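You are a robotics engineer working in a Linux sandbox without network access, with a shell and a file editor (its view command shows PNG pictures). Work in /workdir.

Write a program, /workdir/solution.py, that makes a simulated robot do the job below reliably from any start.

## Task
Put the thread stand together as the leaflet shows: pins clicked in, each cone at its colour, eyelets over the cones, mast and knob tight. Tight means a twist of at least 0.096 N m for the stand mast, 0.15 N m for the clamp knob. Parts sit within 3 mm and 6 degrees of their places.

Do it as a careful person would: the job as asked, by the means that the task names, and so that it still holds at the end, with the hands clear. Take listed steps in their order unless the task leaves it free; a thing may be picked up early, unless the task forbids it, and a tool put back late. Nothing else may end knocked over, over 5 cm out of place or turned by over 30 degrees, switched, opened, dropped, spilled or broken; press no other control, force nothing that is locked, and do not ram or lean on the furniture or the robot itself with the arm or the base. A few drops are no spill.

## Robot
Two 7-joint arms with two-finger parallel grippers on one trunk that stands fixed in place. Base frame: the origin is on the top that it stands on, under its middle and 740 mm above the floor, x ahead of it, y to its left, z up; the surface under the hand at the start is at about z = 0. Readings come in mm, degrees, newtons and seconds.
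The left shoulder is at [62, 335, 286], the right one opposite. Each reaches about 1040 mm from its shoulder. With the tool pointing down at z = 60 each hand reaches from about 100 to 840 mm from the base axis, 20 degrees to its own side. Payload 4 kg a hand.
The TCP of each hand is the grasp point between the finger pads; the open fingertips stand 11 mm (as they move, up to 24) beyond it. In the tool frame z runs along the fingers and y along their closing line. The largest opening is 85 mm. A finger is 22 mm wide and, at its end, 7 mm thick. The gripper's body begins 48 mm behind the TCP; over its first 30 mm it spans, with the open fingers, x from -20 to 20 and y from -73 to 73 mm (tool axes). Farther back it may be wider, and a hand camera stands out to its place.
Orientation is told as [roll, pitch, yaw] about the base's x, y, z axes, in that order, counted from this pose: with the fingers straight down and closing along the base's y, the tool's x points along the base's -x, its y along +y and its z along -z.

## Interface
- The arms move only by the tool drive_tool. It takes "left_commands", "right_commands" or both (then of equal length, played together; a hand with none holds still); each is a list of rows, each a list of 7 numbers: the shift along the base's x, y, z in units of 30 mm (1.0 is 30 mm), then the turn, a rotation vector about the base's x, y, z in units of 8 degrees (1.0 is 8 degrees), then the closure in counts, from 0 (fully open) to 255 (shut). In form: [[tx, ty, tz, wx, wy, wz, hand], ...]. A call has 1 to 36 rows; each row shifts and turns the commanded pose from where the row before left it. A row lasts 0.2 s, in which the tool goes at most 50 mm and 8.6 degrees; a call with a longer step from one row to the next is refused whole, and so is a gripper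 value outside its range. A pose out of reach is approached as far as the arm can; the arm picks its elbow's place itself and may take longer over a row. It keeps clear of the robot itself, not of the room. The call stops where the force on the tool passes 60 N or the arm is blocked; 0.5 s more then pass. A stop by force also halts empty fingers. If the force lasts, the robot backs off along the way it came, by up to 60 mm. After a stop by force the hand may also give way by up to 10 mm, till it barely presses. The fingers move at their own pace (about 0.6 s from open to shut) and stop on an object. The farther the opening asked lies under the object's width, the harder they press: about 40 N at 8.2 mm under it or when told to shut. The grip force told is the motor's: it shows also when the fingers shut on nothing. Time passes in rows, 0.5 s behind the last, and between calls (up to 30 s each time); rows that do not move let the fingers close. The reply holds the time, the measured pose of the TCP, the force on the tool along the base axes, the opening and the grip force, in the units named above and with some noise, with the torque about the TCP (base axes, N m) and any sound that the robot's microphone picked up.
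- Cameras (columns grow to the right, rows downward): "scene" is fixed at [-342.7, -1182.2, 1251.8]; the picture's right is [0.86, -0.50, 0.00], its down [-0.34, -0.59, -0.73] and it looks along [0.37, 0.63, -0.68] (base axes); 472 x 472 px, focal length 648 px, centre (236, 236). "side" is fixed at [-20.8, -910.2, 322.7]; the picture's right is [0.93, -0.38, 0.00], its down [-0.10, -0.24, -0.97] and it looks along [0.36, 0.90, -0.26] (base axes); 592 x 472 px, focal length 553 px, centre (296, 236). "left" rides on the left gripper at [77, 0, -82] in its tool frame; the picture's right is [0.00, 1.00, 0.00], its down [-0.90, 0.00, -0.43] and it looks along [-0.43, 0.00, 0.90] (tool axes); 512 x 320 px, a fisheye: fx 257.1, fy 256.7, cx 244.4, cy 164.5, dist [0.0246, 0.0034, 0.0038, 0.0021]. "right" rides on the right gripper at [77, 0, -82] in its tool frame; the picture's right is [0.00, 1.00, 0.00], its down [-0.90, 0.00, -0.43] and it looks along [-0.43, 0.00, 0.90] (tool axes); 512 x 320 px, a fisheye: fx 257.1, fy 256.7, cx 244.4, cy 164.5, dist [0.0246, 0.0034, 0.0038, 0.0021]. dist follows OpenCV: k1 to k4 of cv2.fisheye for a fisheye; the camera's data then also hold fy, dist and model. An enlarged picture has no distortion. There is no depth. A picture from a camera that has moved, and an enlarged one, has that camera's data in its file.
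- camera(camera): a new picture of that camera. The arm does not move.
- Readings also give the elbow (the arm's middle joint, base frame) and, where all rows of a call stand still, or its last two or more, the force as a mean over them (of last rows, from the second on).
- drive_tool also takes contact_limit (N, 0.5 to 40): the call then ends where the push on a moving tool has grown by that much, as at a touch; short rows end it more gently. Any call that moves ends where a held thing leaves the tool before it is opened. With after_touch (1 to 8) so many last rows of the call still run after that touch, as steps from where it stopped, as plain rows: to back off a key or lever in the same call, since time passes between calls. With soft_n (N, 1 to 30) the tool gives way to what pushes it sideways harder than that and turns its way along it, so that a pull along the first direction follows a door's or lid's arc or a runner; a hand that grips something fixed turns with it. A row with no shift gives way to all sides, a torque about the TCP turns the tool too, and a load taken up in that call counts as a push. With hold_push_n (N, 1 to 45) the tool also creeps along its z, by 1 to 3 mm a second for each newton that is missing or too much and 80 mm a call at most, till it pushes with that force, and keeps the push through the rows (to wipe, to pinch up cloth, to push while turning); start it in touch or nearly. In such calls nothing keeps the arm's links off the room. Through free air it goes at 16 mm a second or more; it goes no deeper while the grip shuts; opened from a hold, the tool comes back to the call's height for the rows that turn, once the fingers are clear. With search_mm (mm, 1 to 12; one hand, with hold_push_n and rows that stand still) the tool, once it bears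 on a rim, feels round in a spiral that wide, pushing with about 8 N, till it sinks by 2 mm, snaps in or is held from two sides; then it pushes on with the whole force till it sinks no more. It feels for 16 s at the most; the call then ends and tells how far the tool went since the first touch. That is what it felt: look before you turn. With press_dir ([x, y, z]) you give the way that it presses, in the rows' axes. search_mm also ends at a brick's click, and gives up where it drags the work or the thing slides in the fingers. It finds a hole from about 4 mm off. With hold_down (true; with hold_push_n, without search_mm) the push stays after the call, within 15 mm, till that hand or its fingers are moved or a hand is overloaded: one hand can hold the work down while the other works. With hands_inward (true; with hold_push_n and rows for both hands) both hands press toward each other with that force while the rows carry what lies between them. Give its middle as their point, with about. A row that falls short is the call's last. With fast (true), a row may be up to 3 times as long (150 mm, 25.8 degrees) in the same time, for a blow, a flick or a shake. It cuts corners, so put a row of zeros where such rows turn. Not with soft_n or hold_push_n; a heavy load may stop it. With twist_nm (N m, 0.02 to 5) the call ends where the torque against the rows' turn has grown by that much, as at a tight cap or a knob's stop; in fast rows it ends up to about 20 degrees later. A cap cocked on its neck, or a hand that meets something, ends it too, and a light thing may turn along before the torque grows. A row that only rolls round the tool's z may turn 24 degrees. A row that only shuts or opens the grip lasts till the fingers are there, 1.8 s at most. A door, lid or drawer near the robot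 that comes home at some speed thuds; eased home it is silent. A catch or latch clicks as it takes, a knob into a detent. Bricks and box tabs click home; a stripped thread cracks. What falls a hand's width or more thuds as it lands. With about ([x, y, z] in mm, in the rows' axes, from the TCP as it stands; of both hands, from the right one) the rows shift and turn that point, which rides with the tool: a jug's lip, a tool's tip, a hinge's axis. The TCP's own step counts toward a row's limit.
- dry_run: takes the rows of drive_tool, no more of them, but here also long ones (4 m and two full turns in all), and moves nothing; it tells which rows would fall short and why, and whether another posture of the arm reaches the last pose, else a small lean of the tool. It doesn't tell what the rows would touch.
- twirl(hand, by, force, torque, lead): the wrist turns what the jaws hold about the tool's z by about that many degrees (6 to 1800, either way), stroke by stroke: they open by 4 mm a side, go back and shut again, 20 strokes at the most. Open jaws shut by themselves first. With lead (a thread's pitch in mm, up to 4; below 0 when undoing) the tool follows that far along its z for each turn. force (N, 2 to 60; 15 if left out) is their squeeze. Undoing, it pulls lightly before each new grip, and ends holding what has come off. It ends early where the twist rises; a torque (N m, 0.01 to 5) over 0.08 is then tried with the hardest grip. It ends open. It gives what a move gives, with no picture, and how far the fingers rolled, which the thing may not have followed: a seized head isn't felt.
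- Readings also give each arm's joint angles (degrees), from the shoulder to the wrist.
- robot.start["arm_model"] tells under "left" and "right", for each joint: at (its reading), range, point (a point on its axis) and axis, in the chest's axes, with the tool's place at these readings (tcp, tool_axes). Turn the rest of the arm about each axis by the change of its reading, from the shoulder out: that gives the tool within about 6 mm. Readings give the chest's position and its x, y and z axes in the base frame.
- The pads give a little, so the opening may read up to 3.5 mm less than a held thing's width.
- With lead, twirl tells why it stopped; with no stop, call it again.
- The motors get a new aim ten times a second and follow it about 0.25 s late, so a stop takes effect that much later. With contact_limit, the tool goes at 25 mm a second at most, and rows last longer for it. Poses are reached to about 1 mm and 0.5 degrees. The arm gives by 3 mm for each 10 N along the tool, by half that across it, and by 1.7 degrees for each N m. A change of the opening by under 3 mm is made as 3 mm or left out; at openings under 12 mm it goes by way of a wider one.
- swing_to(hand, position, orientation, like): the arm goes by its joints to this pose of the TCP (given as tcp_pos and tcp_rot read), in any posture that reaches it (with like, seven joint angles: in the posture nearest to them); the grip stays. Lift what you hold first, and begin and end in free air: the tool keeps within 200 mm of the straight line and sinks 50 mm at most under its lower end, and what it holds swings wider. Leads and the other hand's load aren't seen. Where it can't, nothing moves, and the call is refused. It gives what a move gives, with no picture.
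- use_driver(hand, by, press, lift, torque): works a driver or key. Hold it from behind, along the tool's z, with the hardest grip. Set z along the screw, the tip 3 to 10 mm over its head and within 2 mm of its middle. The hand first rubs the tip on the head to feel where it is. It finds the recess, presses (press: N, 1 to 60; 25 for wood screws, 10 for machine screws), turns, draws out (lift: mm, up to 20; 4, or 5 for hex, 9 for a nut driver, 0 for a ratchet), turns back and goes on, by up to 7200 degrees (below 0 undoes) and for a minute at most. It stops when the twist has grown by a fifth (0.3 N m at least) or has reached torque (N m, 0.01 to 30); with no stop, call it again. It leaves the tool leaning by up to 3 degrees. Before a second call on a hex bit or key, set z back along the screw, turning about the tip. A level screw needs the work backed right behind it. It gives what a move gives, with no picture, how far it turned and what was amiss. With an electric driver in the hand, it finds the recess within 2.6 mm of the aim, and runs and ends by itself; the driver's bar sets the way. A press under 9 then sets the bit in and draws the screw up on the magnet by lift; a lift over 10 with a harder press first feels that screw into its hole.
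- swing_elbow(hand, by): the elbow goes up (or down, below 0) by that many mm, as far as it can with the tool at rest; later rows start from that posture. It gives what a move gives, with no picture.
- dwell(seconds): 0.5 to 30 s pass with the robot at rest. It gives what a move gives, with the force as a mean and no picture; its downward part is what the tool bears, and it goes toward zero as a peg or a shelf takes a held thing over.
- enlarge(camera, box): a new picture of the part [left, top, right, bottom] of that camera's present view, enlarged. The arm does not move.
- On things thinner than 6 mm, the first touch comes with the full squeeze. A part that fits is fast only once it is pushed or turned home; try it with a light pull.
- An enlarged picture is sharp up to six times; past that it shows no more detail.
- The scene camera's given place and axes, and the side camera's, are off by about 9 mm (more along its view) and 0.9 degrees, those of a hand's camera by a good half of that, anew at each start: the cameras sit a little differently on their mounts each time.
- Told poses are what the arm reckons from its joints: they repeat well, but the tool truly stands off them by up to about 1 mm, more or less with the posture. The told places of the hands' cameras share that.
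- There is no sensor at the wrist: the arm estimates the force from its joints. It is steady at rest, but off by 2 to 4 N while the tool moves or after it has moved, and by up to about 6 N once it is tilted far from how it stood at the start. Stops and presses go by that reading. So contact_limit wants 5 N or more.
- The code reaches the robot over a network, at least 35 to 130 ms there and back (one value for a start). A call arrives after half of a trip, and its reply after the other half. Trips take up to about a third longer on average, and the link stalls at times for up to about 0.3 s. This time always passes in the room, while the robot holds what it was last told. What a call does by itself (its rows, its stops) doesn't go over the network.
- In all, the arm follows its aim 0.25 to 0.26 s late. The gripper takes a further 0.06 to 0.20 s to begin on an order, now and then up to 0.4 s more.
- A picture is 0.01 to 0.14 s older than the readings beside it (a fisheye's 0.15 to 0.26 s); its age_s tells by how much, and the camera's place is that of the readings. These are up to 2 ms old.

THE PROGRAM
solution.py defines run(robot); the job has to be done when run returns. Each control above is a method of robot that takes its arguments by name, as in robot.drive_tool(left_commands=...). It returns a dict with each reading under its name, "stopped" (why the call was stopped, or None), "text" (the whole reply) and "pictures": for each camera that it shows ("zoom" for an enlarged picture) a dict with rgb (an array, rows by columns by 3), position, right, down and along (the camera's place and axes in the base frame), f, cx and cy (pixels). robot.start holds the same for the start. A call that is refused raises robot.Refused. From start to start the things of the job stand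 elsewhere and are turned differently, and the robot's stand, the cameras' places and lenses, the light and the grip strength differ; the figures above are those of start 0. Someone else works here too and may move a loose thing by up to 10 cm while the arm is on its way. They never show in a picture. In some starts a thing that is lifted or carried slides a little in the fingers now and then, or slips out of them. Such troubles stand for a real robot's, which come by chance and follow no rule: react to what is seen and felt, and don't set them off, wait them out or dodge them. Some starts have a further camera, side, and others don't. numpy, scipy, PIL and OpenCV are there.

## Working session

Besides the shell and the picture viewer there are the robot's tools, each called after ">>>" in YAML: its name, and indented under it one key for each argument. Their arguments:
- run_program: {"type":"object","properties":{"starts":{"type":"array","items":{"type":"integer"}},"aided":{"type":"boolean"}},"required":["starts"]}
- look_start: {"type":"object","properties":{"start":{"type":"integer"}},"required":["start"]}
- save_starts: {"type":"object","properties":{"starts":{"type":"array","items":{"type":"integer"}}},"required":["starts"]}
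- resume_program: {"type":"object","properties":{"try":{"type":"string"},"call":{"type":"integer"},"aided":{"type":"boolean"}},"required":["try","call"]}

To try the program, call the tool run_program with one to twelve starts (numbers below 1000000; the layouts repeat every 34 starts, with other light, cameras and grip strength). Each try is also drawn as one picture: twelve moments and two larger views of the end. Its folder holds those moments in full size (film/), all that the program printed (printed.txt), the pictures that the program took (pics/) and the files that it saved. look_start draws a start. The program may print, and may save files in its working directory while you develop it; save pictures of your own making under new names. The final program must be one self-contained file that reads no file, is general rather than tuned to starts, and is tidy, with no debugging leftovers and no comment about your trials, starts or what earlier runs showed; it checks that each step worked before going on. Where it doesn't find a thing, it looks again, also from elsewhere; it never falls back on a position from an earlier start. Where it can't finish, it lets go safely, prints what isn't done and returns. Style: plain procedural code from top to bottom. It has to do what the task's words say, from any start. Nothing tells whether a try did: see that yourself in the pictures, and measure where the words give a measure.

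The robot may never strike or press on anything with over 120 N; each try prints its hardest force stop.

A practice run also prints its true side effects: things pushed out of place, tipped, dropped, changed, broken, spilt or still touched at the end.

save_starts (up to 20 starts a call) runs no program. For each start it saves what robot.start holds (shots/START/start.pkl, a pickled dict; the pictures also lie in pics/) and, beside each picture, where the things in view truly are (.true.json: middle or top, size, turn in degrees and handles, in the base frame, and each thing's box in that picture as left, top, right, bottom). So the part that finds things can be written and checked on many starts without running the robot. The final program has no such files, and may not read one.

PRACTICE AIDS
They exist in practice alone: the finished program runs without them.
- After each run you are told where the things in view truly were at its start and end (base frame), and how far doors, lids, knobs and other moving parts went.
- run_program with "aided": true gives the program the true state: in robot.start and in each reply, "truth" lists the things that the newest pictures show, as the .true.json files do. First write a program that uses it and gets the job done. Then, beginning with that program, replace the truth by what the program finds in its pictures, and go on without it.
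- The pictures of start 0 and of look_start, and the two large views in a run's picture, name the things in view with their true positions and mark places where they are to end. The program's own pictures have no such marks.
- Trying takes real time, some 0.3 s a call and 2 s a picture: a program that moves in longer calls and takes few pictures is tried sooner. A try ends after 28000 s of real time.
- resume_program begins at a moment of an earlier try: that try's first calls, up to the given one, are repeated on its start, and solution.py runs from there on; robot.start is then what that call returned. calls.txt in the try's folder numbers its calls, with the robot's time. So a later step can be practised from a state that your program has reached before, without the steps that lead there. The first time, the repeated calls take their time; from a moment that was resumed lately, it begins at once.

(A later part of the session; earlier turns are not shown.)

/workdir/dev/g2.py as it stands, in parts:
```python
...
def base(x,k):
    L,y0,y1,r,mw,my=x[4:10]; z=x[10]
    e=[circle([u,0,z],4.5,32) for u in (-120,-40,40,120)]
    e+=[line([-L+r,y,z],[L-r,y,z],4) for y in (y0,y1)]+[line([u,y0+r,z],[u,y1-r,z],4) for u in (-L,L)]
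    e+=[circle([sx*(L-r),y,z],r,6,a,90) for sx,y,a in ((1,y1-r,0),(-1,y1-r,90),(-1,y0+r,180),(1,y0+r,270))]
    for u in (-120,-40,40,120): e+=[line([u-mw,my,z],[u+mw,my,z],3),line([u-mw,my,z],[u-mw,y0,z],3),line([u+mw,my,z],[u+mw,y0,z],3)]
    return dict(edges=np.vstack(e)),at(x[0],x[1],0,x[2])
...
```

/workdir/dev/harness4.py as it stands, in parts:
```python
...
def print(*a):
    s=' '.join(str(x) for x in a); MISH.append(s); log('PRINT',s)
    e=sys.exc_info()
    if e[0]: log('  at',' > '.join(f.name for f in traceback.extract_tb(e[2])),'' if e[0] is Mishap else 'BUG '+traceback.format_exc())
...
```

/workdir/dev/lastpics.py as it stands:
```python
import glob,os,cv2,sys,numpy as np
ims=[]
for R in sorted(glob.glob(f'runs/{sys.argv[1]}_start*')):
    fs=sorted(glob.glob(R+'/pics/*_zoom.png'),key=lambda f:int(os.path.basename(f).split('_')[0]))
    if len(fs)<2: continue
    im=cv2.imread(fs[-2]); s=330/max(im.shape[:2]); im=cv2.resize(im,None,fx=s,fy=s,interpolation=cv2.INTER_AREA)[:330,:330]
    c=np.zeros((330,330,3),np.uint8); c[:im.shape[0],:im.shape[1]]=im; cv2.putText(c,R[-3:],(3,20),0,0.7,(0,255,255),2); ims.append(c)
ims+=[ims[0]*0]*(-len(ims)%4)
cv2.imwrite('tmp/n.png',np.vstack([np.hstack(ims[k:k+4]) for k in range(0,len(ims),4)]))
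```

>>> run_program:
  starts: [212,213,214,215,216,217,218,219,220,221,222,223]

```text
start 212: the program ran to its end; ended at 1465 s after 726 calls; force stops 0; side effects: none; picture: runs/064_start212/film.png
truly, at the start (base frame, mm): stand base middle [335.0, -20.0, 17.0], turned -90.0 degrees; felt pad middle [549.0, -305.0, 5.0], turned 81.0 degrees; cone insert middle [341.0, 472.0, 22.0], turned -48.0 degrees; thread cone middle [452.0, 392.0, 54.0], turned 85.0 degrees; felt pad middle [187.0, -46.0, 5.0], turned -68.0 degrees; cone insert middle [235.0, 379.0, 22.0], turned 176.0 degrees; thread cone middle [470.0, 212.0, 54.0], turned 50.0 degrees; felt pad middle [427.0, -355.0, 5.0], turned 138.0 degrees; cone insert middle [172.0, 292.0, 22.0], turned -95.0 degrees; thread cone middle [333.0, 357.0, 54.0], turned 10.0 degrees; felt pad middle [255.0, -246.0, 5.0], turned -129.0 degrees; cone insert middle [229.0, 208.0, 22.0], turned 134.0 degrees; thread cone middle [569.0, 279.0, 54.0], turned -34.0 degrees; guide bar middle [459.0, -1.0, 5.0], turned -88.0 degrees; spool pin middle [495.0, -210.0, 56.0], turned 0.0 degrees; spool pin middle [495.0, -255.0, 56.0], turned 0.0 degrees
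truly, at the end (base frame, mm): stand base middle [335.0, -20.0, 17.0], turned -90.0 degrees; felt pad middle [321.0, -140.0, 25.0], turned 126.0 degrees; cone insert middle [321.0, 99.0, 51.0], turned -139.0 degrees; thread cone middle [321.0, 99.0, 83.0], turned 25.0 degrees; felt pad middle [321.0, 100.0, 25.0], turned -36.0 degrees; cone insert middle [321.0, -139.0, 51.0], turned 175.0 degrees; thread cone middle [321.0, 20.0, 83.0], turned 5.0 degrees; felt pad middle [321.0, -59.0, 25.0], turned 169.0 degrees; cone insert middle [321.0, -59.0, 51.0], turned -36.0 degrees; thread cone middle [321.0, -60.0, 83.0], turned -50.0 degrees; felt pad middle [321.0, 20.0, 25.0], turned -117.0 degrees; cone insert middle [321.0, 21.0, 51.0], turned 118.0 degrees; thread cone middle [321.0, -140.0, 83.0], turned -94.0 degrees; guide bar middle [352.0, -20.0, 225.0], turned -90.0 degrees; spool pin middle [321.0, 100.0, 55.0], turned -30.0 degrees; spool pin middle [321.0, 20.0, 55.0], turned -30.0 degrees

start 213: the program ran to its end; ended at 1830 s after 915 calls; force stops 0; side effects: none; picture: runs/064_start213/film.png
truly, at the start (base frame, mm): stand base middle [287.0, -20.0, 17.0], turned -107.0 degrees; felt pad middle [358.0, -272.0, 5.0], turned -139.0 degrees; cone insert middle [354.0, 414.0, 22.0], turned 32.0 degrees; thread cone middle [589.0, 383.0, 54.0], turned 39.0 degrees; felt pad middle [228.0, -254.0, 5.0], turned -73.0 degrees; cone insert middle [449.0, 155.0, 22.0], turned 5.0 degrees; thread cone middle [379.0, 247.0, 54.0], turned 13.0 degrees; felt pad middle [279.0, -378.0, 5.0], turned -7.0 degrees; cone insert middle [105.0, 164.0, 22.0], turned -120.0 degrees; thread cone middle [210.0, 471.0, 54.0], turned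 -77.0 degrees; felt pad middle [599.0, -370.0, 5.0], turned 107.0 degrees; cone insert middle [218.0, 320.0, 22.0], turned 113.0 degrees; thread cone middle [469.0, 314.0, 54.0], turned -119.0 degrees; guide bar middle [489.0, -14.0, 5.0], turned -84.0 degrees; spool pin middle [495.0, -210.0, 56.0], turned 0.0 degrees; spool pin middle [495.0, -255.0, 56.0], turned 0.0 degrees
truly, at the end (base frame, mm): stand base middle [287.0, -20.0, 17.0], turned -107.0 degrees; felt pad middle [286.0, 23.0, 25.0], turned -95.0 degrees; cone insert middle [285.0, 23.0, 51.0], turned -61.0 degrees; thread cone middle [309.0, 99.0, 83.0], turned -9.0 degrees; felt pad middle [262.0, -54.0, 25.0], turned -74.0 degrees; cone insert middle [308.0, 99.0, 51.0], turned 17.0 degrees; thread cone middle [285.0, 23.0, 83.0], turned -102.0 degrees; felt pad middle [239.0, -130.0, 25.0], turned 54.0 degrees; cone insert middle [239.0, -130.0, 51.0], turned -168.0 degrees; thread cone middle [262.0, -53.0, 83.0], turned 161.0 degrees; felt pad middle [309.0, 99.0, 25.0], turned 179.0 degrees; cone insert middle [263.0, -54.0, 51.0], turned 95.0 degrees; thread cone middle [239.0, -131.0, 83.0], turned 160.0 degrees; guide bar middle [303.0, -25.0, 225.0], turned -107.0 degrees; spool pin middle [308.0, 99.0, 55.0], turned -31.0 degrees; spool pin middle [285.0, 22.0, 55.0], turned -32.0 degrees
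the pad at the red mark: the pad is not where it was
the green cone: the green cone slipped out of the left hand

start 214: the program ran to its end; ended at 1570 s after 762 calls; force stops 0; side effects: none; picture: runs/064_start214/film.png
truly, at the start (base frame, mm): stand base middle [331.0, -148.0, 17.0], turned -84.0 degrees; felt pad middle [149.0, -441.0, 5.0], turned -158.0 degrees; cone insert middle [169.0, 23.0, 22.0], turned -70.0 degrees; thread cone middle [553.0, 324.0, 54.0], turned 42.0 degrees; felt pad middle [183.0, -338.0, 5.0], turned -57.0 degrees; cone insert middle [279.0, 151.0, 22.0], turned 101.0 degrees; thread cone middle [468.0, 105.0, 54.0], turned 0.0 degrees; felt pad middle [602.0, -423.0, 5.0], turned 27.0 degrees; cone insert middle [171.0, -119.0, 22.0], turned -50.0 degrees; thread cone middle [326.0, 345.0, 54.0], turned 132.0 degrees; felt pad middle [304.0, -462.0, 5.0], turned -151.0 degrees; cone insert middle [250.0, 290.0, 22.0], turned -89.0 degrees; thread cone middle [432.0, 203.0, 54.0], turned -110.0 degrees; guide bar middle [467.0, -74.0, 5.0], turned -92.0 degrees; spool pin middle [495.0, -310.0, 56.0], turned 0.0 degrees; spool pin middle [495.0, -355.0, 56.0], turned 0.0 degrees
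truly, at the end (base frame, mm): stand base middle [332.0, -148.0, 17.0], turned -83.0 degrees; felt pad middle [313.0, -110.0, 25.0], turned -47.0 degrees; cone insert middle [313.0, -110.0, 51.0], turned -49.0 degrees; thread cone middle [304.0, -31.0, 83.0], turned -11.0 degrees; felt pad middle [322.0, -189.0, 25.0], turned -35.0 degrees; cone insert middle [304.0, -30.0, 51.0], turned 107.0 degrees; thread cone middle [313.0, -110.0, 83.0], turned -24.0 degrees; felt pad middle [332.0, -268.0, 25.0], turned 16.0 degrees; cone insert middle [323.0, -190.0, 51.0], turned -43.0 degrees; thread cone middle [322.0, -190.0, 83.0], turned 78.0 degrees; felt pad middle [304.0, -30.0, 25.0], turned -71.0 degrees; cone insert middle [332.0, -269.0, 51.0], turned -113.0 degrees; thread cone middle [333.0, -268.0, 83.0], turned -103.0 degrees; guide bar middle [349.0, -147.0, 225.0], turned -83.0 degrees; spool pin middle [313.0, -110.0, 55.0], turned 36.0 degrees; spool pin middle [304.0, -30.0, 55.0], turned 141.0 degrees
the pad at the blue mark: the fingers did not get hold of the pad
the knob: the left hand has no clear way
the knob: the left hand has no clear way

start 215: the program ran to its end; ended at 1489 s after 726 calls; force stops 0; side effects: none; picture: runs/064_start215/film.png
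truly, at the start (base frame, mm): stand base middle [222.0, 62.0, 17.0], turned 51.0 degrees; felt pad middle [383.0, -441.0, 5.0], turned 161.0 degrees; cone insert middle [524.0, 15.0, 22.0], turned -151.0 degrees; thread cone middle [469.0, 488.0, 54.0], turned 1.0 degrees; felt pad middle [387.0, -189.0, 5.0], turned -25.0 degrees; cone insert middle [250.0, 280.0, 22.0], turned -57.0 degrees; thread cone middle [387.0, 323.0, 54.0], turned 86.0 degrees; felt pad middle [595.0, -259.0, 5.0], turned 164.0 degrees; cone insert middle [522.0, 219.0, 22.0], turned 4.0 degrees; thread cone middle [335.0, 418.0, 54.0], turned -128.0 degrees; felt pad middle [433.0, -285.0, 5.0], turned 8.0 degrees; cone insert middle [157.0, 265.0, 22.0], turned -173.0 degrees; thread cone middle [466.0, 398.0, 54.0], turned 167.0 degrees; guide bar middle [432.0, 118.0, 5.0], turned -87.0 degrees; spool pin middle [495.0, -110.0, 56.0], turned 0.0 degrees; spool pin middle [495.0, -155.0, 56.0], turned 0.0 degrees
truly, at the end (base frame, mm): stand base middle [222.0, 62.0, 17.0], turned 51.0 degrees; felt pad middle [258.0, 85.0, 25.0], turned -121.0 degrees; cone insert middle [156.0, -40.0, 51.0], turned 81.0 degrees; thread cone middle [156.0, -39.0, 83.0], turned 171.0 degrees; felt pad middle [207.0, 22.0, 25.0], turned -51.0 degrees; cone insert middle [258.0, 85.0, 51.0], turned -53.0 degrees; thread cone middle [208.0, 22.0, 83.0], turned 2.0 degrees; felt pad middle [156.0, -40.0, 25.0], turned 169.0 degrees; cone insert middle [208.0, 23.0, 51.0], turned -65.0 degrees; thread cone middle [258.0, 84.0, 83.0], turned 118.0 degrees; felt pad middle [309.0, 146.0, 25.0], turned -151.0 degrees; cone insert middle [309.0, 147.0, 51.0], turned -137.0 degrees; thread cone middle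 [308.0, 146.0, 83.0], turned 172.0 degrees; guide bar middle [210.0, 73.0, 225.0], turned 51.0 degrees; spool pin middle [157.0, -40.0, 55.0], turned -24.0 degrees; spool pin middle [207.0, 22.0, 55.0], turned -39.0 degrees

start 216: the program ran to its end; ended at 1424 s after 692 calls; force stops 0; side effects: none; picture: runs/064_start216/film.png
truly, at the start (base frame, mm): stand base middle [337.0, -27.0, 17.0], turned -92.0 degrees; felt pad middle [575.0, -385.0, 5.0], turned 65.0 degrees; cone insert middle [369.0, 356.0, 22.0], turned -126.0 degrees; thread cone middle [528.0, 378.0, 54.0], turned -151.0 degrees; felt pad middle [315.0, -307.0, 5.0], turned -118.0 degrees; cone insert middle [183.0, -53.0, 22.0], turned -50.0 degrees; thread cone middle [383.0, 232.0, 54.0], turned 1.0 degrees; felt pad middle [202.0, -167.0, 5.0], turned 148.0 degrees; cone insert middle [212.0, 227.0, 22.0], turned -132.0 degrees; thread cone middle [214.0, 368.0, 54.0], turned 19.0 degrees; felt pad middle [172.0, -296.0, 5.0], turned -39.0 degrees; cone insert middle [324.0, 507.0, 22.0], turned -148.0 degrees; thread cone middle [528.0, 193.0, 54.0], turned -151.0 degrees; guide bar middle [484.0, -13.0, 5.0], turned -99.0 degrees; spool pin middle [495.0, -210.0, 56.0], turned 0.0 degrees; spool pin middle [495.0, -255.0, 56.0], turned 0.0 degrees
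truly, at the end (base frame, mm): stand base middle [337.0, -27.0, 17.0], turned -92.0 degrees; felt pad middle [327.0, 94.0, 25.0], turned 111.0 degrees; cone insert middle [324.0, 14.0, 51.0], turned 174.0 degrees; thread cone middle [326.0, 93.0, 83.0], turned 163.0 degrees; felt pad middle [323.0, -67.0, 25.0], turned -105.0 degrees; cone insert middle [322.0, -67.0, 51.0], turned -37.0 degrees; thread cone middle [324.0, 14.0, 83.0], turned -46.0 degrees; felt pad middle [325.0, 14.0, 25.0], turned 148.0 degrees; cone insert middle [321.0, -146.0, 51.0], turned -149.0 degrees; thread cone middle [322.0, -67.0, 83.0], turned -43.0 degrees; felt pad middle [321.0, -147.0, 25.0], turned -71.0 degrees; cone insert middle [326.0, 93.0, 51.0], turned 121.0 degrees; thread cone middle [321.0, -146.0, 83.0], turned 162.0 degrees; guide bar middle [354.0, -28.0, 225.0], turned -92.0 degrees; spool pin middle [327.0, 93.0, 55.0], turned -32.0 degrees; spool pin middle [325.0, 13.0, 55.0], turned -32.0 degrees

start 217: the program ran to its end; ended at 1451 s after 715 calls; force stops 0; side effects: none; picture: runs/064_start217/film.png
truly, at the start (base frame, mm): stand base middle [335.0, 30.0, 17.0], turned -90.0 degrees; felt pad middle [125.0, -85.0, 5.0], turned -78.0 degrees; cone insert middle [504.0, 270.0, 22.0], turned -80.0 degrees; thread cone middle [326.0, 377.0, 54.0], turned 157.0 degrees; felt pad middle [160.0, 12.0, 5.0], turned -97.0 degrees; cone insert middle [115.0, 198.0, 22.0], turned -3.0 degrees; thread cone middle [425.0, 292.0, 54.0], turned 27.0 degrees; felt pad middle [416.0, -438.0, 5.0], turned 94.0 degrees; cone insert middle [319.0, 289.0, 22.0], turned 19.0 degrees; thread cone middle [298.0, 544.0, 54.0], turned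 -155.0 degrees; felt pad middle [652.0, -255.0, 5.0], turned -140.0 degrees; cone insert middle [538.0, 362.0, 22.0], turned 58.0 degrees; thread cone middle [431.0, 419.0, 54.0], turned 63.0 degrees; guide bar middle [476.0, 69.0, 5.0], turned -100.0 degrees; spool pin middle [495.0, -160.0, 56.0], turned 0.0 degrees; spool pin middle [495.0, -205.0, 56.0], turned 0.0 degrees
truly, at the end (base frame, mm): stand base middle [335.0, 30.0, 17.0], turned -90.0 degrees; felt pad middle [321.0, -90.0, 25.0], turned -49.0 degrees; cone insert middle [322.0, 70.0, 51.0], turned -156.0 degrees; thread cone middle [321.0, 150.0, 83.0], turned 112.0 degrees; felt pad middle [322.0, -10.0, 25.0], turned -84.0 degrees; cone insert middle [322.0, -90.0, 51.0], turned 12.0 degrees; thread cone middle [322.0, 70.0, 83.0], turned -62.0 degrees; felt pad middle [321.0, 70.0, 25.0], turned 169.0 degrees; cone insert middle [321.0, -10.0, 51.0], turned 33.0 degrees; thread cone middle [321.0, -11.0, 83.0], turned 100.0 degrees; felt pad middle [322.0, 150.0, 25.0], turned -81.0 degrees; cone insert middle [322.0, 149.0, 51.0], turned -3.0 degrees; thread cone middle [321.0, -90.0, 83.0], turned -12.0 degrees; guide bar middle [352.0, 29.0, 225.0], turned -89.0 degrees; spool pin middle [322.0, 150.0, 55.0], turned -30.0 degrees; spool pin middle [321.0, 70.0, 55.0], turned -31.0 degrees
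the green cone: the green cone is not where it was

start 218: the program ran to its end; ended at 1483 s after 730 calls; force stops 0; side effects: none; picture: runs/064_start218/film.png
truly, at the start (base frame, mm): stand base middle [234.0, -19.0, 17.0], turned 41.0 degrees; felt pad middle [204.0, -382.0, 5.0], turned -75.0 degrees; cone insert middle [128.0, 188.0, 22.0], turned -6.0 degrees; thread cone middle [480.0, 468.0, 54.0], turned 163.0 degrees; felt pad middle [437.0, -413.0, 5.0], turned -89.0 degrees; cone insert middle [203.0, 319.0, 22.0], turned -159.0 degrees; thread cone middle [364.0, 241.0, 54.0], turned 22.0 degrees; felt pad middle [242.0, -282.0, 5.0], turned 161.0 degrees; cone insert middle [252.0, 190.0, 22.0], turned -32.0 degrees; thread cone middle [259.0, 421.0, 54.0], turned -109.0 degrees; felt pad middle [407.0, -278.0, 5.0], turned -91.0 degrees; cone insert middle [246.0, 253.0, 22.0], turned 146.0 degrees; thread cone middle [347.0, 339.0, 54.0], turned -105.0 degrees; guide bar middle [485.0, -40.0, 5.0], turned -89.0 degrees; spool pin middle [495.0, -210.0, 56.0], turned 0.0 degrees; spool pin middle [495.0, -255.0, 56.0], turned 0.0 degrees
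truly, at the end (base frame, mm): stand base middle [234.0, -19.0, 17.0], turned 41.0 degrees; felt pad middle [274.0, -3.0, 25.0], turned -47.0 degrees; cone insert middle [335.0, 48.0, 51.0], turned -10.0 degrees; thread cone middle [152.0, -108.0, 83.0], turned 53.0 degrees; felt pad middle [335.0, 49.0, 25.0], turned 115.0 degrees; cone insert middle [273.0, -3.0, 51.0], turned 167.0 degrees; thread cone middle [213.0, -54.0, 83.0], turned -56.0 degrees; felt pad middle [213.0, -56.0, 25.0], turned 142.0 degrees; cone insert middle [152.0, -107.0, 51.0], turned -36.0 degrees; thread cone middle [273.0, -4.0, 83.0], turned -143.0 degrees; felt pad middle [152.0, -107.0, 25.0], turned -34.0 degrees; cone insert middle [213.0, -56.0, 51.0], turned 112.0 degrees; thread cone middle [334.0, 48.0, 83.0], turned -94.0 degrees; guide bar middle [223.0, -6.0, 225.0], turned 41.0 degrees; spool pin middle [152.0, -108.0, 55.0], turned -5.0 degrees; spool pin middle [213.0, -56.0, 55.0], turned -34.0 degrees
the knob: no hand gets to its place at the base

start 219: the program ran to its end; ended at 1498 s after 736 calls; force stops 0; side effects: none; picture: runs/064_start219/film.png
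truly, at the start (base frame, mm): stand base middle [289.0, 131.0, 17.0], turned -89.0 degrees; felt pad middle [170.0, -259.0, 5.0], turned 153.0 degrees; cone insert middle [169.0, 49.0, 22.0], turned 84.0 degrees; thread cone middle [356.0, 557.0, 54.0], turned 86.0 degrees; felt pad middle [161.0, -88.0, 5.0], turned 47.0 degrees; cone insert middle [160.0, 241.0, 22.0], turned 108.0 degrees; thread cone middle [305.0, 376.0, 54.0], turned 21.0 degrees; felt pad middle [310.0, -267.0, 5.0], turned 135.0 degrees; cone insert middle [181.0, 343.0, 22.0], turned 179.0 degrees; thread cone middle [235.0, 558.0, 54.0], turned 84.0 degrees; felt pad middle [353.0, -166.0, 5.0], turned 19.0 degrees; cone insert middle [499.0, 493.0, 22.0], turned 11.0 degrees; thread cone middle [467.0, 415.0, 54.0], turned -11.0 degrees; guide bar middle [409.0, 155.0, 5.0], turned -88.0 degrees; spool pin middle [445.0, -60.0, 56.0], turned 0.0 degrees; spool pin middle [445.0, -105.0, 56.0], turned 0.0 degrees
truly, at the end (base frame, mm): stand base middle [289.0, 131.0, 17.0], turned -89.0 degrees; felt pad middle [276.0, 11.0, 25.0], turned 109.0 degrees; cone insert middle [275.0, 171.0, 51.0], turned 98.0 degrees; thread cone middle [273.0, 251.0, 83.0], turned 11.0 degrees; felt pad middle [276.0, 91.0, 25.0], turned 64.0 degrees; cone insert middle [276.0, 91.0, 51.0], turned -176.0 degrees; thread cone middle [275.0, 171.0, 83.0], turned -52.0 degrees; felt pad middle [275.0, 171.0, 25.0], turned 171.0 degrees; cone insert middle [277.0, 11.0, 51.0], turned 150.0 degrees; thread cone middle [275.0, 91.0, 83.0], turned -35.0 degrees; felt pad middle [274.0, 251.0, 25.0], turned 64.0 degrees; cone insert middle [274.0, 251.0, 51.0], turned -63.0 degrees; thread cone middle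 [276.0, 11.0, 83.0], turned -85.0 degrees; guide bar middle [305.0, 131.0, 225.0], turned -89.0 degrees; spool pin middle [274.0, 251.0, 55.0], turned 61.0 degrees; spool pin middle [275.0, 171.0, 55.0], turned 45.0 degrees
the pad at the green mark: the pad is not where it was

start 220: the program ran to its end; ended at 1450 s after 725 calls; force stops 0; side effects: none; picture: runs/064_start220/film.png
truly, at the start (base frame, mm): stand base middle [328.0, 81.0, 17.0], turned -86.0 degrees; felt pad middle [187.0, -26.0, 5.0], turned -5.0 degrees; cone insert middle [480.0, 587.0, 22.0], turned 159.0 degrees; thread cone middle [289.0, 574.0, 54.0], turned -72.0 degrees; felt pad middle [400.0, -313.0, 5.0], turned -92.0 degrees; cone insert middle [184.0, 281.0, 22.0], turned 5.0 degrees; thread cone middle [469.0, 353.0, 54.0], turned 28.0 degrees; felt pad middle [573.0, -193.0, 5.0], turned 59.0 degrees; cone insert middle [160.0, 73.0, 22.0], turned -68.0 degrees; thread cone middle [221.0, 364.0, 54.0], turned -117.0 degrees; felt pad middle [285.0, -302.0, 5.0], turned -168.0 degrees; cone insert middle [638.0, 391.0, 22.0], turned 100.0 degrees; thread cone middle [420.0, 453.0, 54.0], turned 4.0 degrees; guide bar middle [469.0, 163.0, 5.0], turned -96.0 degrees; spool pin middle [495.0, -110.0, 56.0], turned 0.0 degrees; spool pin middle [495.0, -155.0, 56.0], turned 0.0 degrees
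truly, at the end (base frame, mm): stand base middle [328.0, 81.0, 17.0], turned -86.0 degrees; felt pad middle [307.0, 200.0, 25.0], turned -2.0 degrees; cone insert middle [307.0, 200.0, 51.0], turned 72.0 degrees; thread cone middle [307.0, 200.0, 83.0], turned -144.0 degrees; felt pad middle [312.0, 120.0, 25.0], turned -88.0 degrees; cone insert middle [322.0, -39.0, 51.0], turned 38.0 degrees; thread cone middle [312.0, 120.0, 83.0], turned -29.0 degrees; felt pad middle [322.0, -39.0, 25.0], turned 152.0 degrees; cone insert middle [317.0, 40.0, 51.0], turned -81.0 degrees; thread cone middle [316.0, 40.0, 83.0], turned 172.0 degrees; felt pad middle [317.0, 41.0, 25.0], turned -150.0 degrees; cone insert middle [312.0, 120.0, 51.0], turned 44.0 degrees; thread cone middle [322.0, -40.0, 83.0], turned -68.0 degrees; guide bar middle [345.0, 82.0, 225.0], turned -87.0 degrees; spool pin middle [307.0, 200.0, 55.0], turned -26.0 degrees; spool pin middle [312.0, 120.0, 55.0], turned -26.0 degrees
the knob: the guide bar is 1.1 degrees askew

start 221: the program ran to its end; ended at 1430 s after 713 calls; force stops 0; side effects: none; picture: runs/064_start221/film.png
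truly, at the start (base frame, mm): stand base middle [319.0, 59.0, 17.0], turned -92.0 degrees; felt pad middle [172.0, 10.0, 5.0], turned 95.0 degrees; cone insert middle [478.0, 275.0, 22.0], turned -111.0 degrees; thread cone middle [287.0, 613.0, 54.0], turned 138.0 degrees; felt pad middle [395.0, -372.0, 5.0], turned -145.0 degrees; cone insert middle [398.0, 496.0, 22.0], turned -140.0 degrees; thread cone middle [353.0, 314.0, 54.0], turned 73.0 degrees; felt pad middle [612.0, -218.0, 5.0], turned -25.0 degrees; cone insert middle [212.0, 477.0, 22.0], turned 45.0 degrees; thread cone middle [339.0, 412.0, 54.0], turned 7.0 degrees; felt pad middle [416.0, -168.0, 5.0], turned -43.0 degrees; cone insert middle [119.0, 239.0, 22.0], turned -1.0 degrees; thread cone middle [473.0, 421.0, 54.0], turned 22.0 degrees; guide bar middle [477.0, 89.0, 5.0], turned -97.0 degrees; spool pin middle [495.0, -110.0, 56.0], turned 0.0 degrees; spool pin middle [495.0, -155.0, 56.0], turned 0.0 degrees
truly, at the end (base frame, mm): stand base middle [319.0, 59.0, 17.0], turned -92.0 degrees; felt pad middle [301.0, -60.0, 25.0], turned 111.0 degrees; cone insert middle [308.0, 179.0, 51.0], turned 158.0 degrees; thread cone middle [308.0, 179.0, 83.0], turned 76.0 degrees; felt pad middle [303.0, 20.0, 25.0], turned -70.0 degrees; cone insert middle [306.0, 100.0, 51.0], turned 156.0 degrees; thread cone middle [305.0, 100.0, 83.0], turned 41.0 degrees; felt pad middle [306.0, 99.0, 25.0], turned -13.0 degrees; cone insert middle [304.0, 20.0, 51.0], turned -62.0 degrees; thread cone middle [303.0, 19.0, 83.0], turned -70.0 degrees; felt pad middle [309.0, 179.0, 25.0], turned 2.0 degrees; cone insert middle [300.0, -61.0, 51.0], turned 72.0 degrees; thread cone middle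 [301.0, -62.0, 83.0], turned -55.0 degrees; guide bar middle [335.0, 58.0, 225.0], turned -92.0 degrees; spool pin middle [309.0, 179.0, 56.0], turned -32.0 degrees; spool pin middle [306.0, 99.0, 55.0], turned -32.0 degrees
the pad at the green mark: the pad is not where it was

start 222: the program ran to its end; ended at 1489 s after 734 calls; force stops 0; side effects: none; picture: runs/064_start222/film.png
truly, at the start (base frame, mm): stand base middle [274.0, -15.0, 17.0], turned 121.0 degrees; felt pad middle [308.0, -268.0, 5.0], turned 10.0 degrees; cone insert middle [344.0, 361.0, 22.0], turned 110.0 degrees; thread cone middle [558.0, 415.0, 54.0], turned 67.0 degrees; felt pad middle [581.0, -368.0, 5.0], turned -36.0 degrees; cone insert middle [391.0, 250.0, 22.0], turned -105.0 degrees; thread cone middle [468.0, 185.0, 54.0], turned 147.0 degrees; felt pad middle [404.0, -309.0, 5.0], turned 61.0 degrees; cone insert middle [255.0, 226.0, 22.0], turned -37.0 degrees; thread cone middle [345.0, 450.0, 54.0], turned -33.0 degrees; felt pad middle [366.0, -420.0, 5.0], turned 119.0 degrees; cone insert middle [589.0, 301.0, 22.0], turned -138.0 degrees; thread cone middle [470.0, 366.0, 54.0], turned -89.0 degrees; guide bar middle [483.0, -29.0, 5.0], turned -90.0 degrees; spool pin middle [495.0, -210.0, 56.0], turned 0.0 degrees; spool pin middle [495.0, -255.0, 56.0], turned 0.0 degrees
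truly, at the end (base frame, mm): stand base middle [274.0, -15.0, 17.0], turned 121.0 degrees; felt pad middle [266.0, 26.0, 25.0], turned 24.0 degrees; cone insert middle [224.0, 95.0, 51.0], turned 81.0 degrees; thread cone middle [347.0, -111.0, 83.0], turned -7.0 degrees; felt pad middle [224.0, 95.0, 25.0], turned 160.0 degrees; cone insert middle [307.0, -42.0, 51.0], turned -163.0 degrees; thread cone middle [307.0, -43.0, 83.0], turned 103.0 degrees; felt pad middle [347.0, -110.0, 25.0], turned 135.0 degrees; cone insert middle [265.0, 27.0, 51.0], turned -21.0 degrees; thread cone middle [265.0, 26.0, 83.0], turned -122.0 degrees; felt pad middle [306.0, -41.0, 25.0], turned -150.0 degrees; cone insert middle [348.0, -111.0, 51.0], turned 178.0 degrees; thread cone middle [225.0, 95.0, 83.0], turned -148.0 degrees; guide bar middle [259.0, -23.0, 225.0], turned 121.0 degrees; spool pin middle [347.0, -111.0, 55.0], turned -59.0 degrees; spool pin middle [306.0, -42.0, 55.0], turned -36.0 degrees
the insert at the blue mark: the insert is not where it was
the knob: no hand gets to its place at the base
the knob: the guide bar is 1.3 degrees askew

start 223: the program ran to its end; ended at 2072 s after 998 calls; force stops 0; side effects: none; picture: runs/064_start223/film.png
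truly, at the start (base frame, mm): stand base middle [292.0, 83.0, 17.0], turned -89.0 degrees; felt pad middle [389.0, -409.0, 5.0], turned 151.0 degrees; cone insert middle [172.0, 58.0, 22.0], turned -122.0 degrees; thread cone middle [295.0, 467.0, 54.0], turned 79.0 degrees; felt pad middle [105.0, -196.0, 5.0], turned -129.0 degrees; cone insert middle [380.0, 479.0, 22.0], turned -23.0 degrees; thread cone middle [410.0, 279.0, 54.0], turned 6.0 degrees; felt pad middle [343.0, -161.0, 5.0], turned 22.0 degrees; cone insert middle [132.0, 247.0, 22.0], turned -28.0 degrees; thread cone middle [159.0, 493.0, 54.0], turned 180.0 degrees; felt pad middle [532.0, -341.0, 5.0], turned 103.0 degrees; cone insert middle [433.0, 412.0, 22.0], turned 100.0 degrees; thread cone middle [324.0, 325.0, 54.0], turned -25.0 degrees; guide bar middle [414.0, 100.0, 5.0], turned -90.0 degrees; spool pin middle [445.0, -110.0, 56.0], turned 0.0 degrees; spool pin middle [445.0, -155.0, 56.0], turned 0.0 degrees
truly, at the end (base frame, mm): stand base middle [292.0, 83.0, 17.0], turned -89.0 degrees; felt pad middle [279.0, 43.0, 25.0], turned -151.0 degrees; cone insert middle [280.0, 43.0, 51.0], turned 163.0 degrees; thread cone middle [276.0, 204.0, 83.0], turned -4.0 degrees; felt pad middle [281.0, -37.0, 25.0], turned -140.0 degrees; cone insert middle [278.0, 122.0, 51.0], turned -127.0 degrees; thread cone middle [277.0, 122.0, 83.0], turned -38.0 degrees; felt pad middle [277.0, 122.0, 25.0], turned 9.0 degrees; cone insert middle [281.0, -37.0, 51.0], turned 48.0 degrees; thread cone middle [279.0, 42.0, 83.0], turned 61.0 degrees; felt pad middle [276.0, 203.0, 25.0], turned 178.0 degrees; cone insert middle [276.0, 202.0, 51.0], turned 52.0 degrees; thread cone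 middle [282.0, -37.0, 83.0], turned -84.0 degrees; guide bar middle [308.0, 83.0, 225.0], turned -89.0 degrees; spool pin middle [275.0, 202.0, 55.0], turned 62.0 degrees; spool pin middle [277.0, 122.0, 55.0], turned -29.0 degrees
the pin at the blue mark: the pin slipped out of the right hand
the pad at the yellow mark: the pad slipped out of the right hand
```

```bash
cd /workdir; cmp solution.py runs/064_start223/solution.py && echo same; cat src/*.py | cmp - solution.py && echo built; grep -H . runs/064_*/printed.txt | cut -c10-; python3 dev/lastpics.py 064; ls -la tmp/n.png; sed -n '/^def screw/,/^def steps/p' src/80_steps.py
```

```text
same
built
start213/printed.txt:the pad at the red mark: the pad is not where it was
start213/printed.txt:the green cone: the green cone slipped out of the left hand
start214/printed.txt:the pad at the blue mark: the fingers did not get hold of the pad
start214/printed.txt:the knob: the left hand has no clear way
start214/printed.txt:the knob: the left hand has no clear way
start217/printed.txt:the green cone: the green cone is not where it was
start218/printed.txt:the knob: no hand gets to its place at the base
start219/printed.txt:the pad at the green mark: the pad is not where it was
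start220/printed.txt:the knob: the guide bar is 1.1 degrees askew
start221/printed.txt:the pad at the green mark: the pad is not where it was
start222/printed.txt:the insert at the blue mark: the insert is not where it was
start222/printed.txt:the knob: no hand gets to its place at the base
start222/printed.txt:the knob: the guide bar is 1.3 degrees askew
start223/printed.txt:the pin at the blue mark: the pin slipped out of the right hand
start223/printed.txt:the pad at the yellow mark: the pad slipped out of the right hand
-rw-r--r-- 1 agent agent 1841127 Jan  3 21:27 tmp/n.png
def screw_tight(job, hand, thing):
    """Turn a part till the twist has risen to its torque, and try again if that comes before the end of its thread.

    After a short first turn the open hand winds back each time, so that its strokes keep off the wrist's end stop."""
    screw, early = SCREWS[thing["kind"]], 0
    for by in [100] + 7 * [900]:
        stopped = twirl(job, hand, thing, by)
        early += "torque" in stopped
        if "torque" in stopped and (thing["turned"] > 330.0 * screw["thread"] / screw["lead"] or early == 3):
            thing["fast"] = True
            return
        if stopped and "torque" not in stopped:
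            break
        roll_wrist(job, hand, -75.0)
    raise Mishap(f"the {thing['kind']} does not get tight")


def screw_mast(job, seat):
    hand, mast = hold_screw(job, "mast", seat)
    screw_tight(job, hand, mast)
    let_go(job, hand, mast, seat)


def measure_bar(job, hand, bar):
    """How far the guide bar is turned from its place over the cones, in degrees."""
    look_at(job, hand, job["base"], 6.0, 0.3)
    askew = heading(confirm(job, hand, bar)[1][:, 0])
    bar["pose"] = upright(*bar["pose"][0], askew)
    return askew


def lay_bar(job, seat):
    hand, bar = fetch(job, "bar", seat)
    if hand:
        above = pose_of(job, bar)[0][2] - out_of(job["base"]["pose"], seat)[2]
        nudge(job, hand, -(above + 1.0) * UP, step=2.0, contact_limit=6.0)
        let_go(job, hand, bar, seat)
        measure_bar(job, hand, bar)


def fork_options(bar):
    """Ways to straddle an end of the guide bar with the fingers: for each the tool's pose at the bar and drawn back."""
    options = []
    for end, pitch in itertools.product((-1, 1), (-50.0, -45.0, -55.0, -40.0, -60.0)):
        axes = bar[1] @ tool_axes(90.0 + 90.0 * end, pitch)
        pose = (out_of(bar, np.array([80.0 * end, -41.9, -7.0])) - axes @ [11.0, 0.0, fingertip(FORK)], axes)
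        options.append([pose, shifted(pose, 45.0 * UP - 20.0 * axes[:, 2])])
    return options


def clamp_bar(job, seat):
    """Tighten the knob while the other hand keeps the guide bar from turning with it, and see that the bar is square."""
    hand, knob = hold_screw(job, "knob", seat)
    bar, helper = part_at(job, "bar", seat), other(hand)
    if bar is None:
        raise Mishap("the guide bar is not on the mast")
    job["shunned"][hand].append(tool_pose(job, hand))
    _, poses = reach_in(job, [helper], fork_options(pose_of(job, bar)), FORK + 24.0, seated(job, seat), job["base"])
    job["shunned"][hand].pop()
    set_opening(job, helper, FORK)
    if knob.get("fast"):
        twirl(job, hand, knob, -90)
    was, bar["pose"] = pose_of(job, bar), upright(*bar["pose"][0], bar.get("allowance", 0.0))
    poses = [joined(pose_of(job, bar), relative(was, pose)) for pose in poses]
    lead(job, helper, poses[:1], step=2.0, still=2, contact_limit=8.0)
    screw_tight(job, hand, knob)
    set_opening(job, helper, FORK + 24.0)
    lead(job, helper, poses[1:], step=10.0)
    let_go(job, hand, knob, seat)
    make_room(job, hand, [tool_pose(job, hand)])
    askew = measure_bar(job, hand, bar)
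    bar["allowance"] = float(np.clip(bar.get("allowance", 0.0) - askew, -4.0, 4.0))
    bar["tries"] = bar.get("tries", 0) + 1
    if abs(askew) > 0.7 + 0.4 * bar["tries"]:
        raise Mishap(f"the guide bar is {askew:.1f} degrees askew")


def steps(job):
```

View /workdir/tmp/n.png

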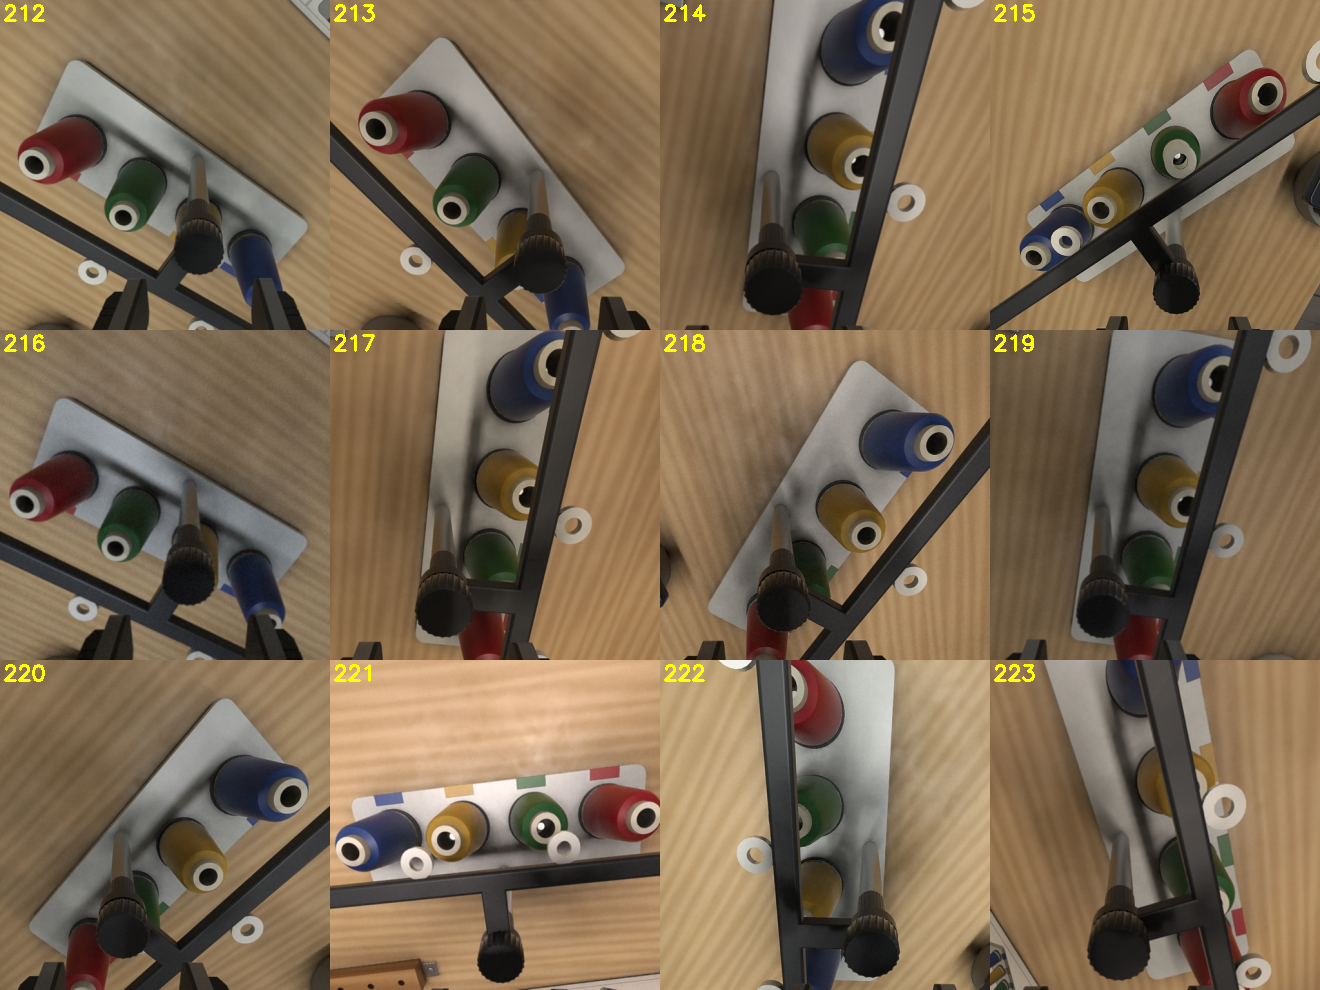

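```bash
cd /workdir && python3 - <<'EOF'
import numpy as np
# base(x,y,turn), cones, bar(x,y,turn): true end places of batch 064
D={212:((335,-20,-90),[(321,99),(321,20),(321,-60),(321,-140)],(352,-20,-90)),
213:((287,-20,-107),[(309,99),(285,23),(262,-53),(239,-131)],(303,-25,-107)),
214:((332,-148,-83),[(304,-31),(313,-110),(322,-190),(333,-268)],(349,-147,-83)),
215:((222,62,51),[(156,-39),(208,22),(258,84),(308,146)],(210,73,51)),
216:((337,-27,-92),[(326,93),(324,14),(322,-67),(321,-146)],(354,-28,-92)),
217:((335,30,-90),[(321,150),(322,70),(321,-11),(321,-90)],(352,29,-89)),
218:((234,-19,41),[(152,-108),(213,-54),(273,-4),(334,48)],(223,-6,41)),
219:((289,131,-89),[(273,251),(275,171),(275,91),(276,11)],(305,131,-89)),
220:((328,81,-86),[(307,200),(312,120),(316,40),(322,-40)],(345,82,-87)),
221:((319,59,-92),[(308,179),(305,100),(303,19),(301,-62)],(335,58,-92)),
222:((274,-15,121),[(347,-111),(307,-43),(265,26),(225,95)],(259,-23,121)),
223:((292,83,-89),[(276,204),(277,122),(279,42),(282,-37)],(308,83,-89))}
for s,(b,C,bar) in D.items():
    a=np.radians(b[2]); R=np.array([[np.cos(a),-np.sin(a)],[np.sin(a),np.cos(a)]])
    e=[np.linalg.norm(b[:2]+R@[x,-14]-c) for x,c in zip((-120,-40,40,120),C)]
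    print(s,'cones %.1f'%max(e),'bar %.1f mm'%np.linalg.norm(b[:2]+R@[0,16.25]-bar[:2]),bar[2]-b[2],'deg')
EOF
sed -n '/^def press_pin/,/^def stack_part/p' src/80_steps.py; sed -n 78,215p runs/064_start221/calls.txt | grep -v dry_run | awk '{printf "%s:%s ", $1,substr($4,1,3)} END {print ""}'; grep -n "heard" src/*.py; grep -nE "open\(|pickle|imwrite|truth|start [0-9]" solution.py; python3 -c "import ast;ast.parse(open('solution.py').read());print('parses')"
python3 - <<'EOF'
import glob,cv2,numpy as np
ims=[]
for R in sorted(glob.glob('/workdir/runs/064_start*')):
    f=cv2.imread(R+'/film.png'); im=cv2.resize(f[600:1000,640:1280],(400,250),interpolation=cv2.INTER_AREA); cv2.putText(im,R[-3:],(3,20),0,0.7,(0,255,255),2); ims.append(im)
ims=[]
for R in sorted(glob.glob('/workdir/runs/064_start*')):
    im=cv2.imread(sorted(glob.glob(R+'/film/*.png'))[-1]); im=cv2.resize(im,(380,380),interpolation=cv2.INTER_AREA); cv2.putText(im,R[-3:],(3,20),0,0.7,(0,255,255),2); ims.append(im)
cv2.imwrite('/workdir/tmp/e.png',np.vstack([np.hstack(ims[k:k+4]) for k in range(0,12,4)]))
EOF
```

```text
212 cones 1.0 bar 0.8 mm 0 deg
213 cones 1.2 bar 0.5 mm 0 deg
214 cones 1.1 bar 1.3 mm 0 deg
215 cones 1.7 bar 1.0 mm 0 deg
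216 cones 2.2 bar 0.9 mm 0 deg
217 cones 1.0 bar 1.2 mm 1 deg
218 cones 1.8 bar 0.8 mm 0 deg
219 cones 1.1 bar 0.4 mm 0 deg
220 cones 1.4 bar 0.8 mm -1 deg
221 cones 1.6 bar 0.5 mm 0 deg
222 cones 1.0 bar 1.1 mm 0 deg
223 cones 1.9 bar 0.4 mm 0 deg
def press_pin(job, pin, seat):
    """Draw the top of a pin upright with the shut fingertips and press it in.

    Without a click, it is home if it stood upright before and bears a hard push at its proper height."""
    lean, seen = find_lean(job, pin)
    hand, poses = point_at_pin(job, seat, 9.0)
    home, job["heard"] = shifted(poses[0], -9.0 * UP), ""
    lead(job, hand, [shifted(poses[0], lean), shifted(home, lean), home], step=1.5, contact_limit=30.0)
    clicked = push_home(job, hand, home[0][2] - 5.0)
    above_home = tool_pose(job, hand)[0][2] - home[0][2]
    lead(job, hand, [poses[-1]], step=15.0)
    pin["fast"] = clicked or (seen and np.linalg.norm(lean) < 4.0 and -4.0 < above_home < 0.5)
    if not pin["fast"] and above_home < -4.0:
        pin.update(pose=pose_of(job, pin), on=None)
    if not pin["fast"]:
        job["shunned"][hand].append(poses[0])
        raise Mishap("the pin does not click in")


def click_pin(job, seat):
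    """Push a pin in as it is held; if it does not click so, press on its top."""
    hand, pin = fetch(job, "pin", seat)
    if hand:
        pin["fast"] = push_home(job, hand, 55.0)
        let_go(job, hand, pin, seat)
    if not pin.get("fast"):
        press_pin(job, pin, seat)


def tap_pad(job, seat):
    """A pad that was lost at its pin may be perched on the tip. A light tap levels it, and it slides down."""
    for pad in job["things"]:
        if pad["on"] is None and pad.pop("at tip", False):
            hand, poses = point_at_pin(job, seat, 28.0)
            nudge(job, hand, -27.0 * UP, step=2.0, still=2, contact_limit=5.0)
            lead(job, hand, [poses[-1]], step=15.0)


def stack_part(job, kind, seat):
79:dri 80:enl 82:dri 83:enl 85:dri 86:enl 88:dri 89:enl 91:dri 93:dri 94:enl 95:dri 96:dri 97:dri 98:dri 99:dri 100:dri 101:dri 102:dri 103:dri 104:enl 105:dri 106:dri 107:dri 108:dri 109:enl 111:dri 112:enl 113:enl 114:dri 115:enl 116:dri 117:dri 118:dri 119:dri 120:dri 121:dri 122:dri 123:dri 124:dri 125:dri 127:dri 128:enl 129:dri 130:dri 131:dri 132:dri 133:enl 134:dri 135:dri 136:dri 137:dri 138:enl 140:dri 141:enl 142:enl 143:dri 144:enl 145:dri 146:dri 147:dri 148:dri 149:dri 150:dri 151:dri 152:dri 153:dri 154:dri 155:dri 156:dri 157:dri 159:dri 160:enl 161:dri 162:dri 163:dri 164:dri 165:enl 166:dri 167:dri 168:dri 169:dri 170:enl 172:dri 173:enl 174:enl 175:dri 176:enl 177:dri 178:dri 179:dri 180:dri 181:dri 182:dri 183:dri 184:dri 185:dri 186:dri 188:dri 189:enl 190:dri 191:dri 192:dri 193:enl 194:dri 195:dri 196:dri 197:dri 198:enl 200:dri 201:enl 202:enl 203:dri 204:enl 205:dri 206:dri 207:dri 208:dri 209:dri 210:dri 211:dri 212:dri 213:dri 214:dri 215:dri 
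src/10_motion.py:68:    job["heard"] += " ".join(text for text in reply["text"].splitlines() if text.startswith("heard"))
src/80_steps.py:77:    job["heard"] = ""
src/80_steps.py:83:    """Press down in short pushes till a click is heard, the push is hard, or the tool is at its lowest. Tells of the click."""
src/80_steps.py:85:        if "snap" in job["heard"] or job["now"][hand + "_force"][2] > 50.0 or tool_pose(job, hand)[0][2] < lowest:
src/80_steps.py:88:    if "snap" in job["heard"]:
src/80_steps.py:90:    return "snap" in job["heard"]
src/80_steps.py:106:    home, job["heard"] = shifted(poses[0], -9.0 * UP), ""
src/80_steps.py:278:    job = {"robot": robot, "now": start, "heard": "", "things": things, "base": things[0], "edges": [], "walls": [],
parses
```

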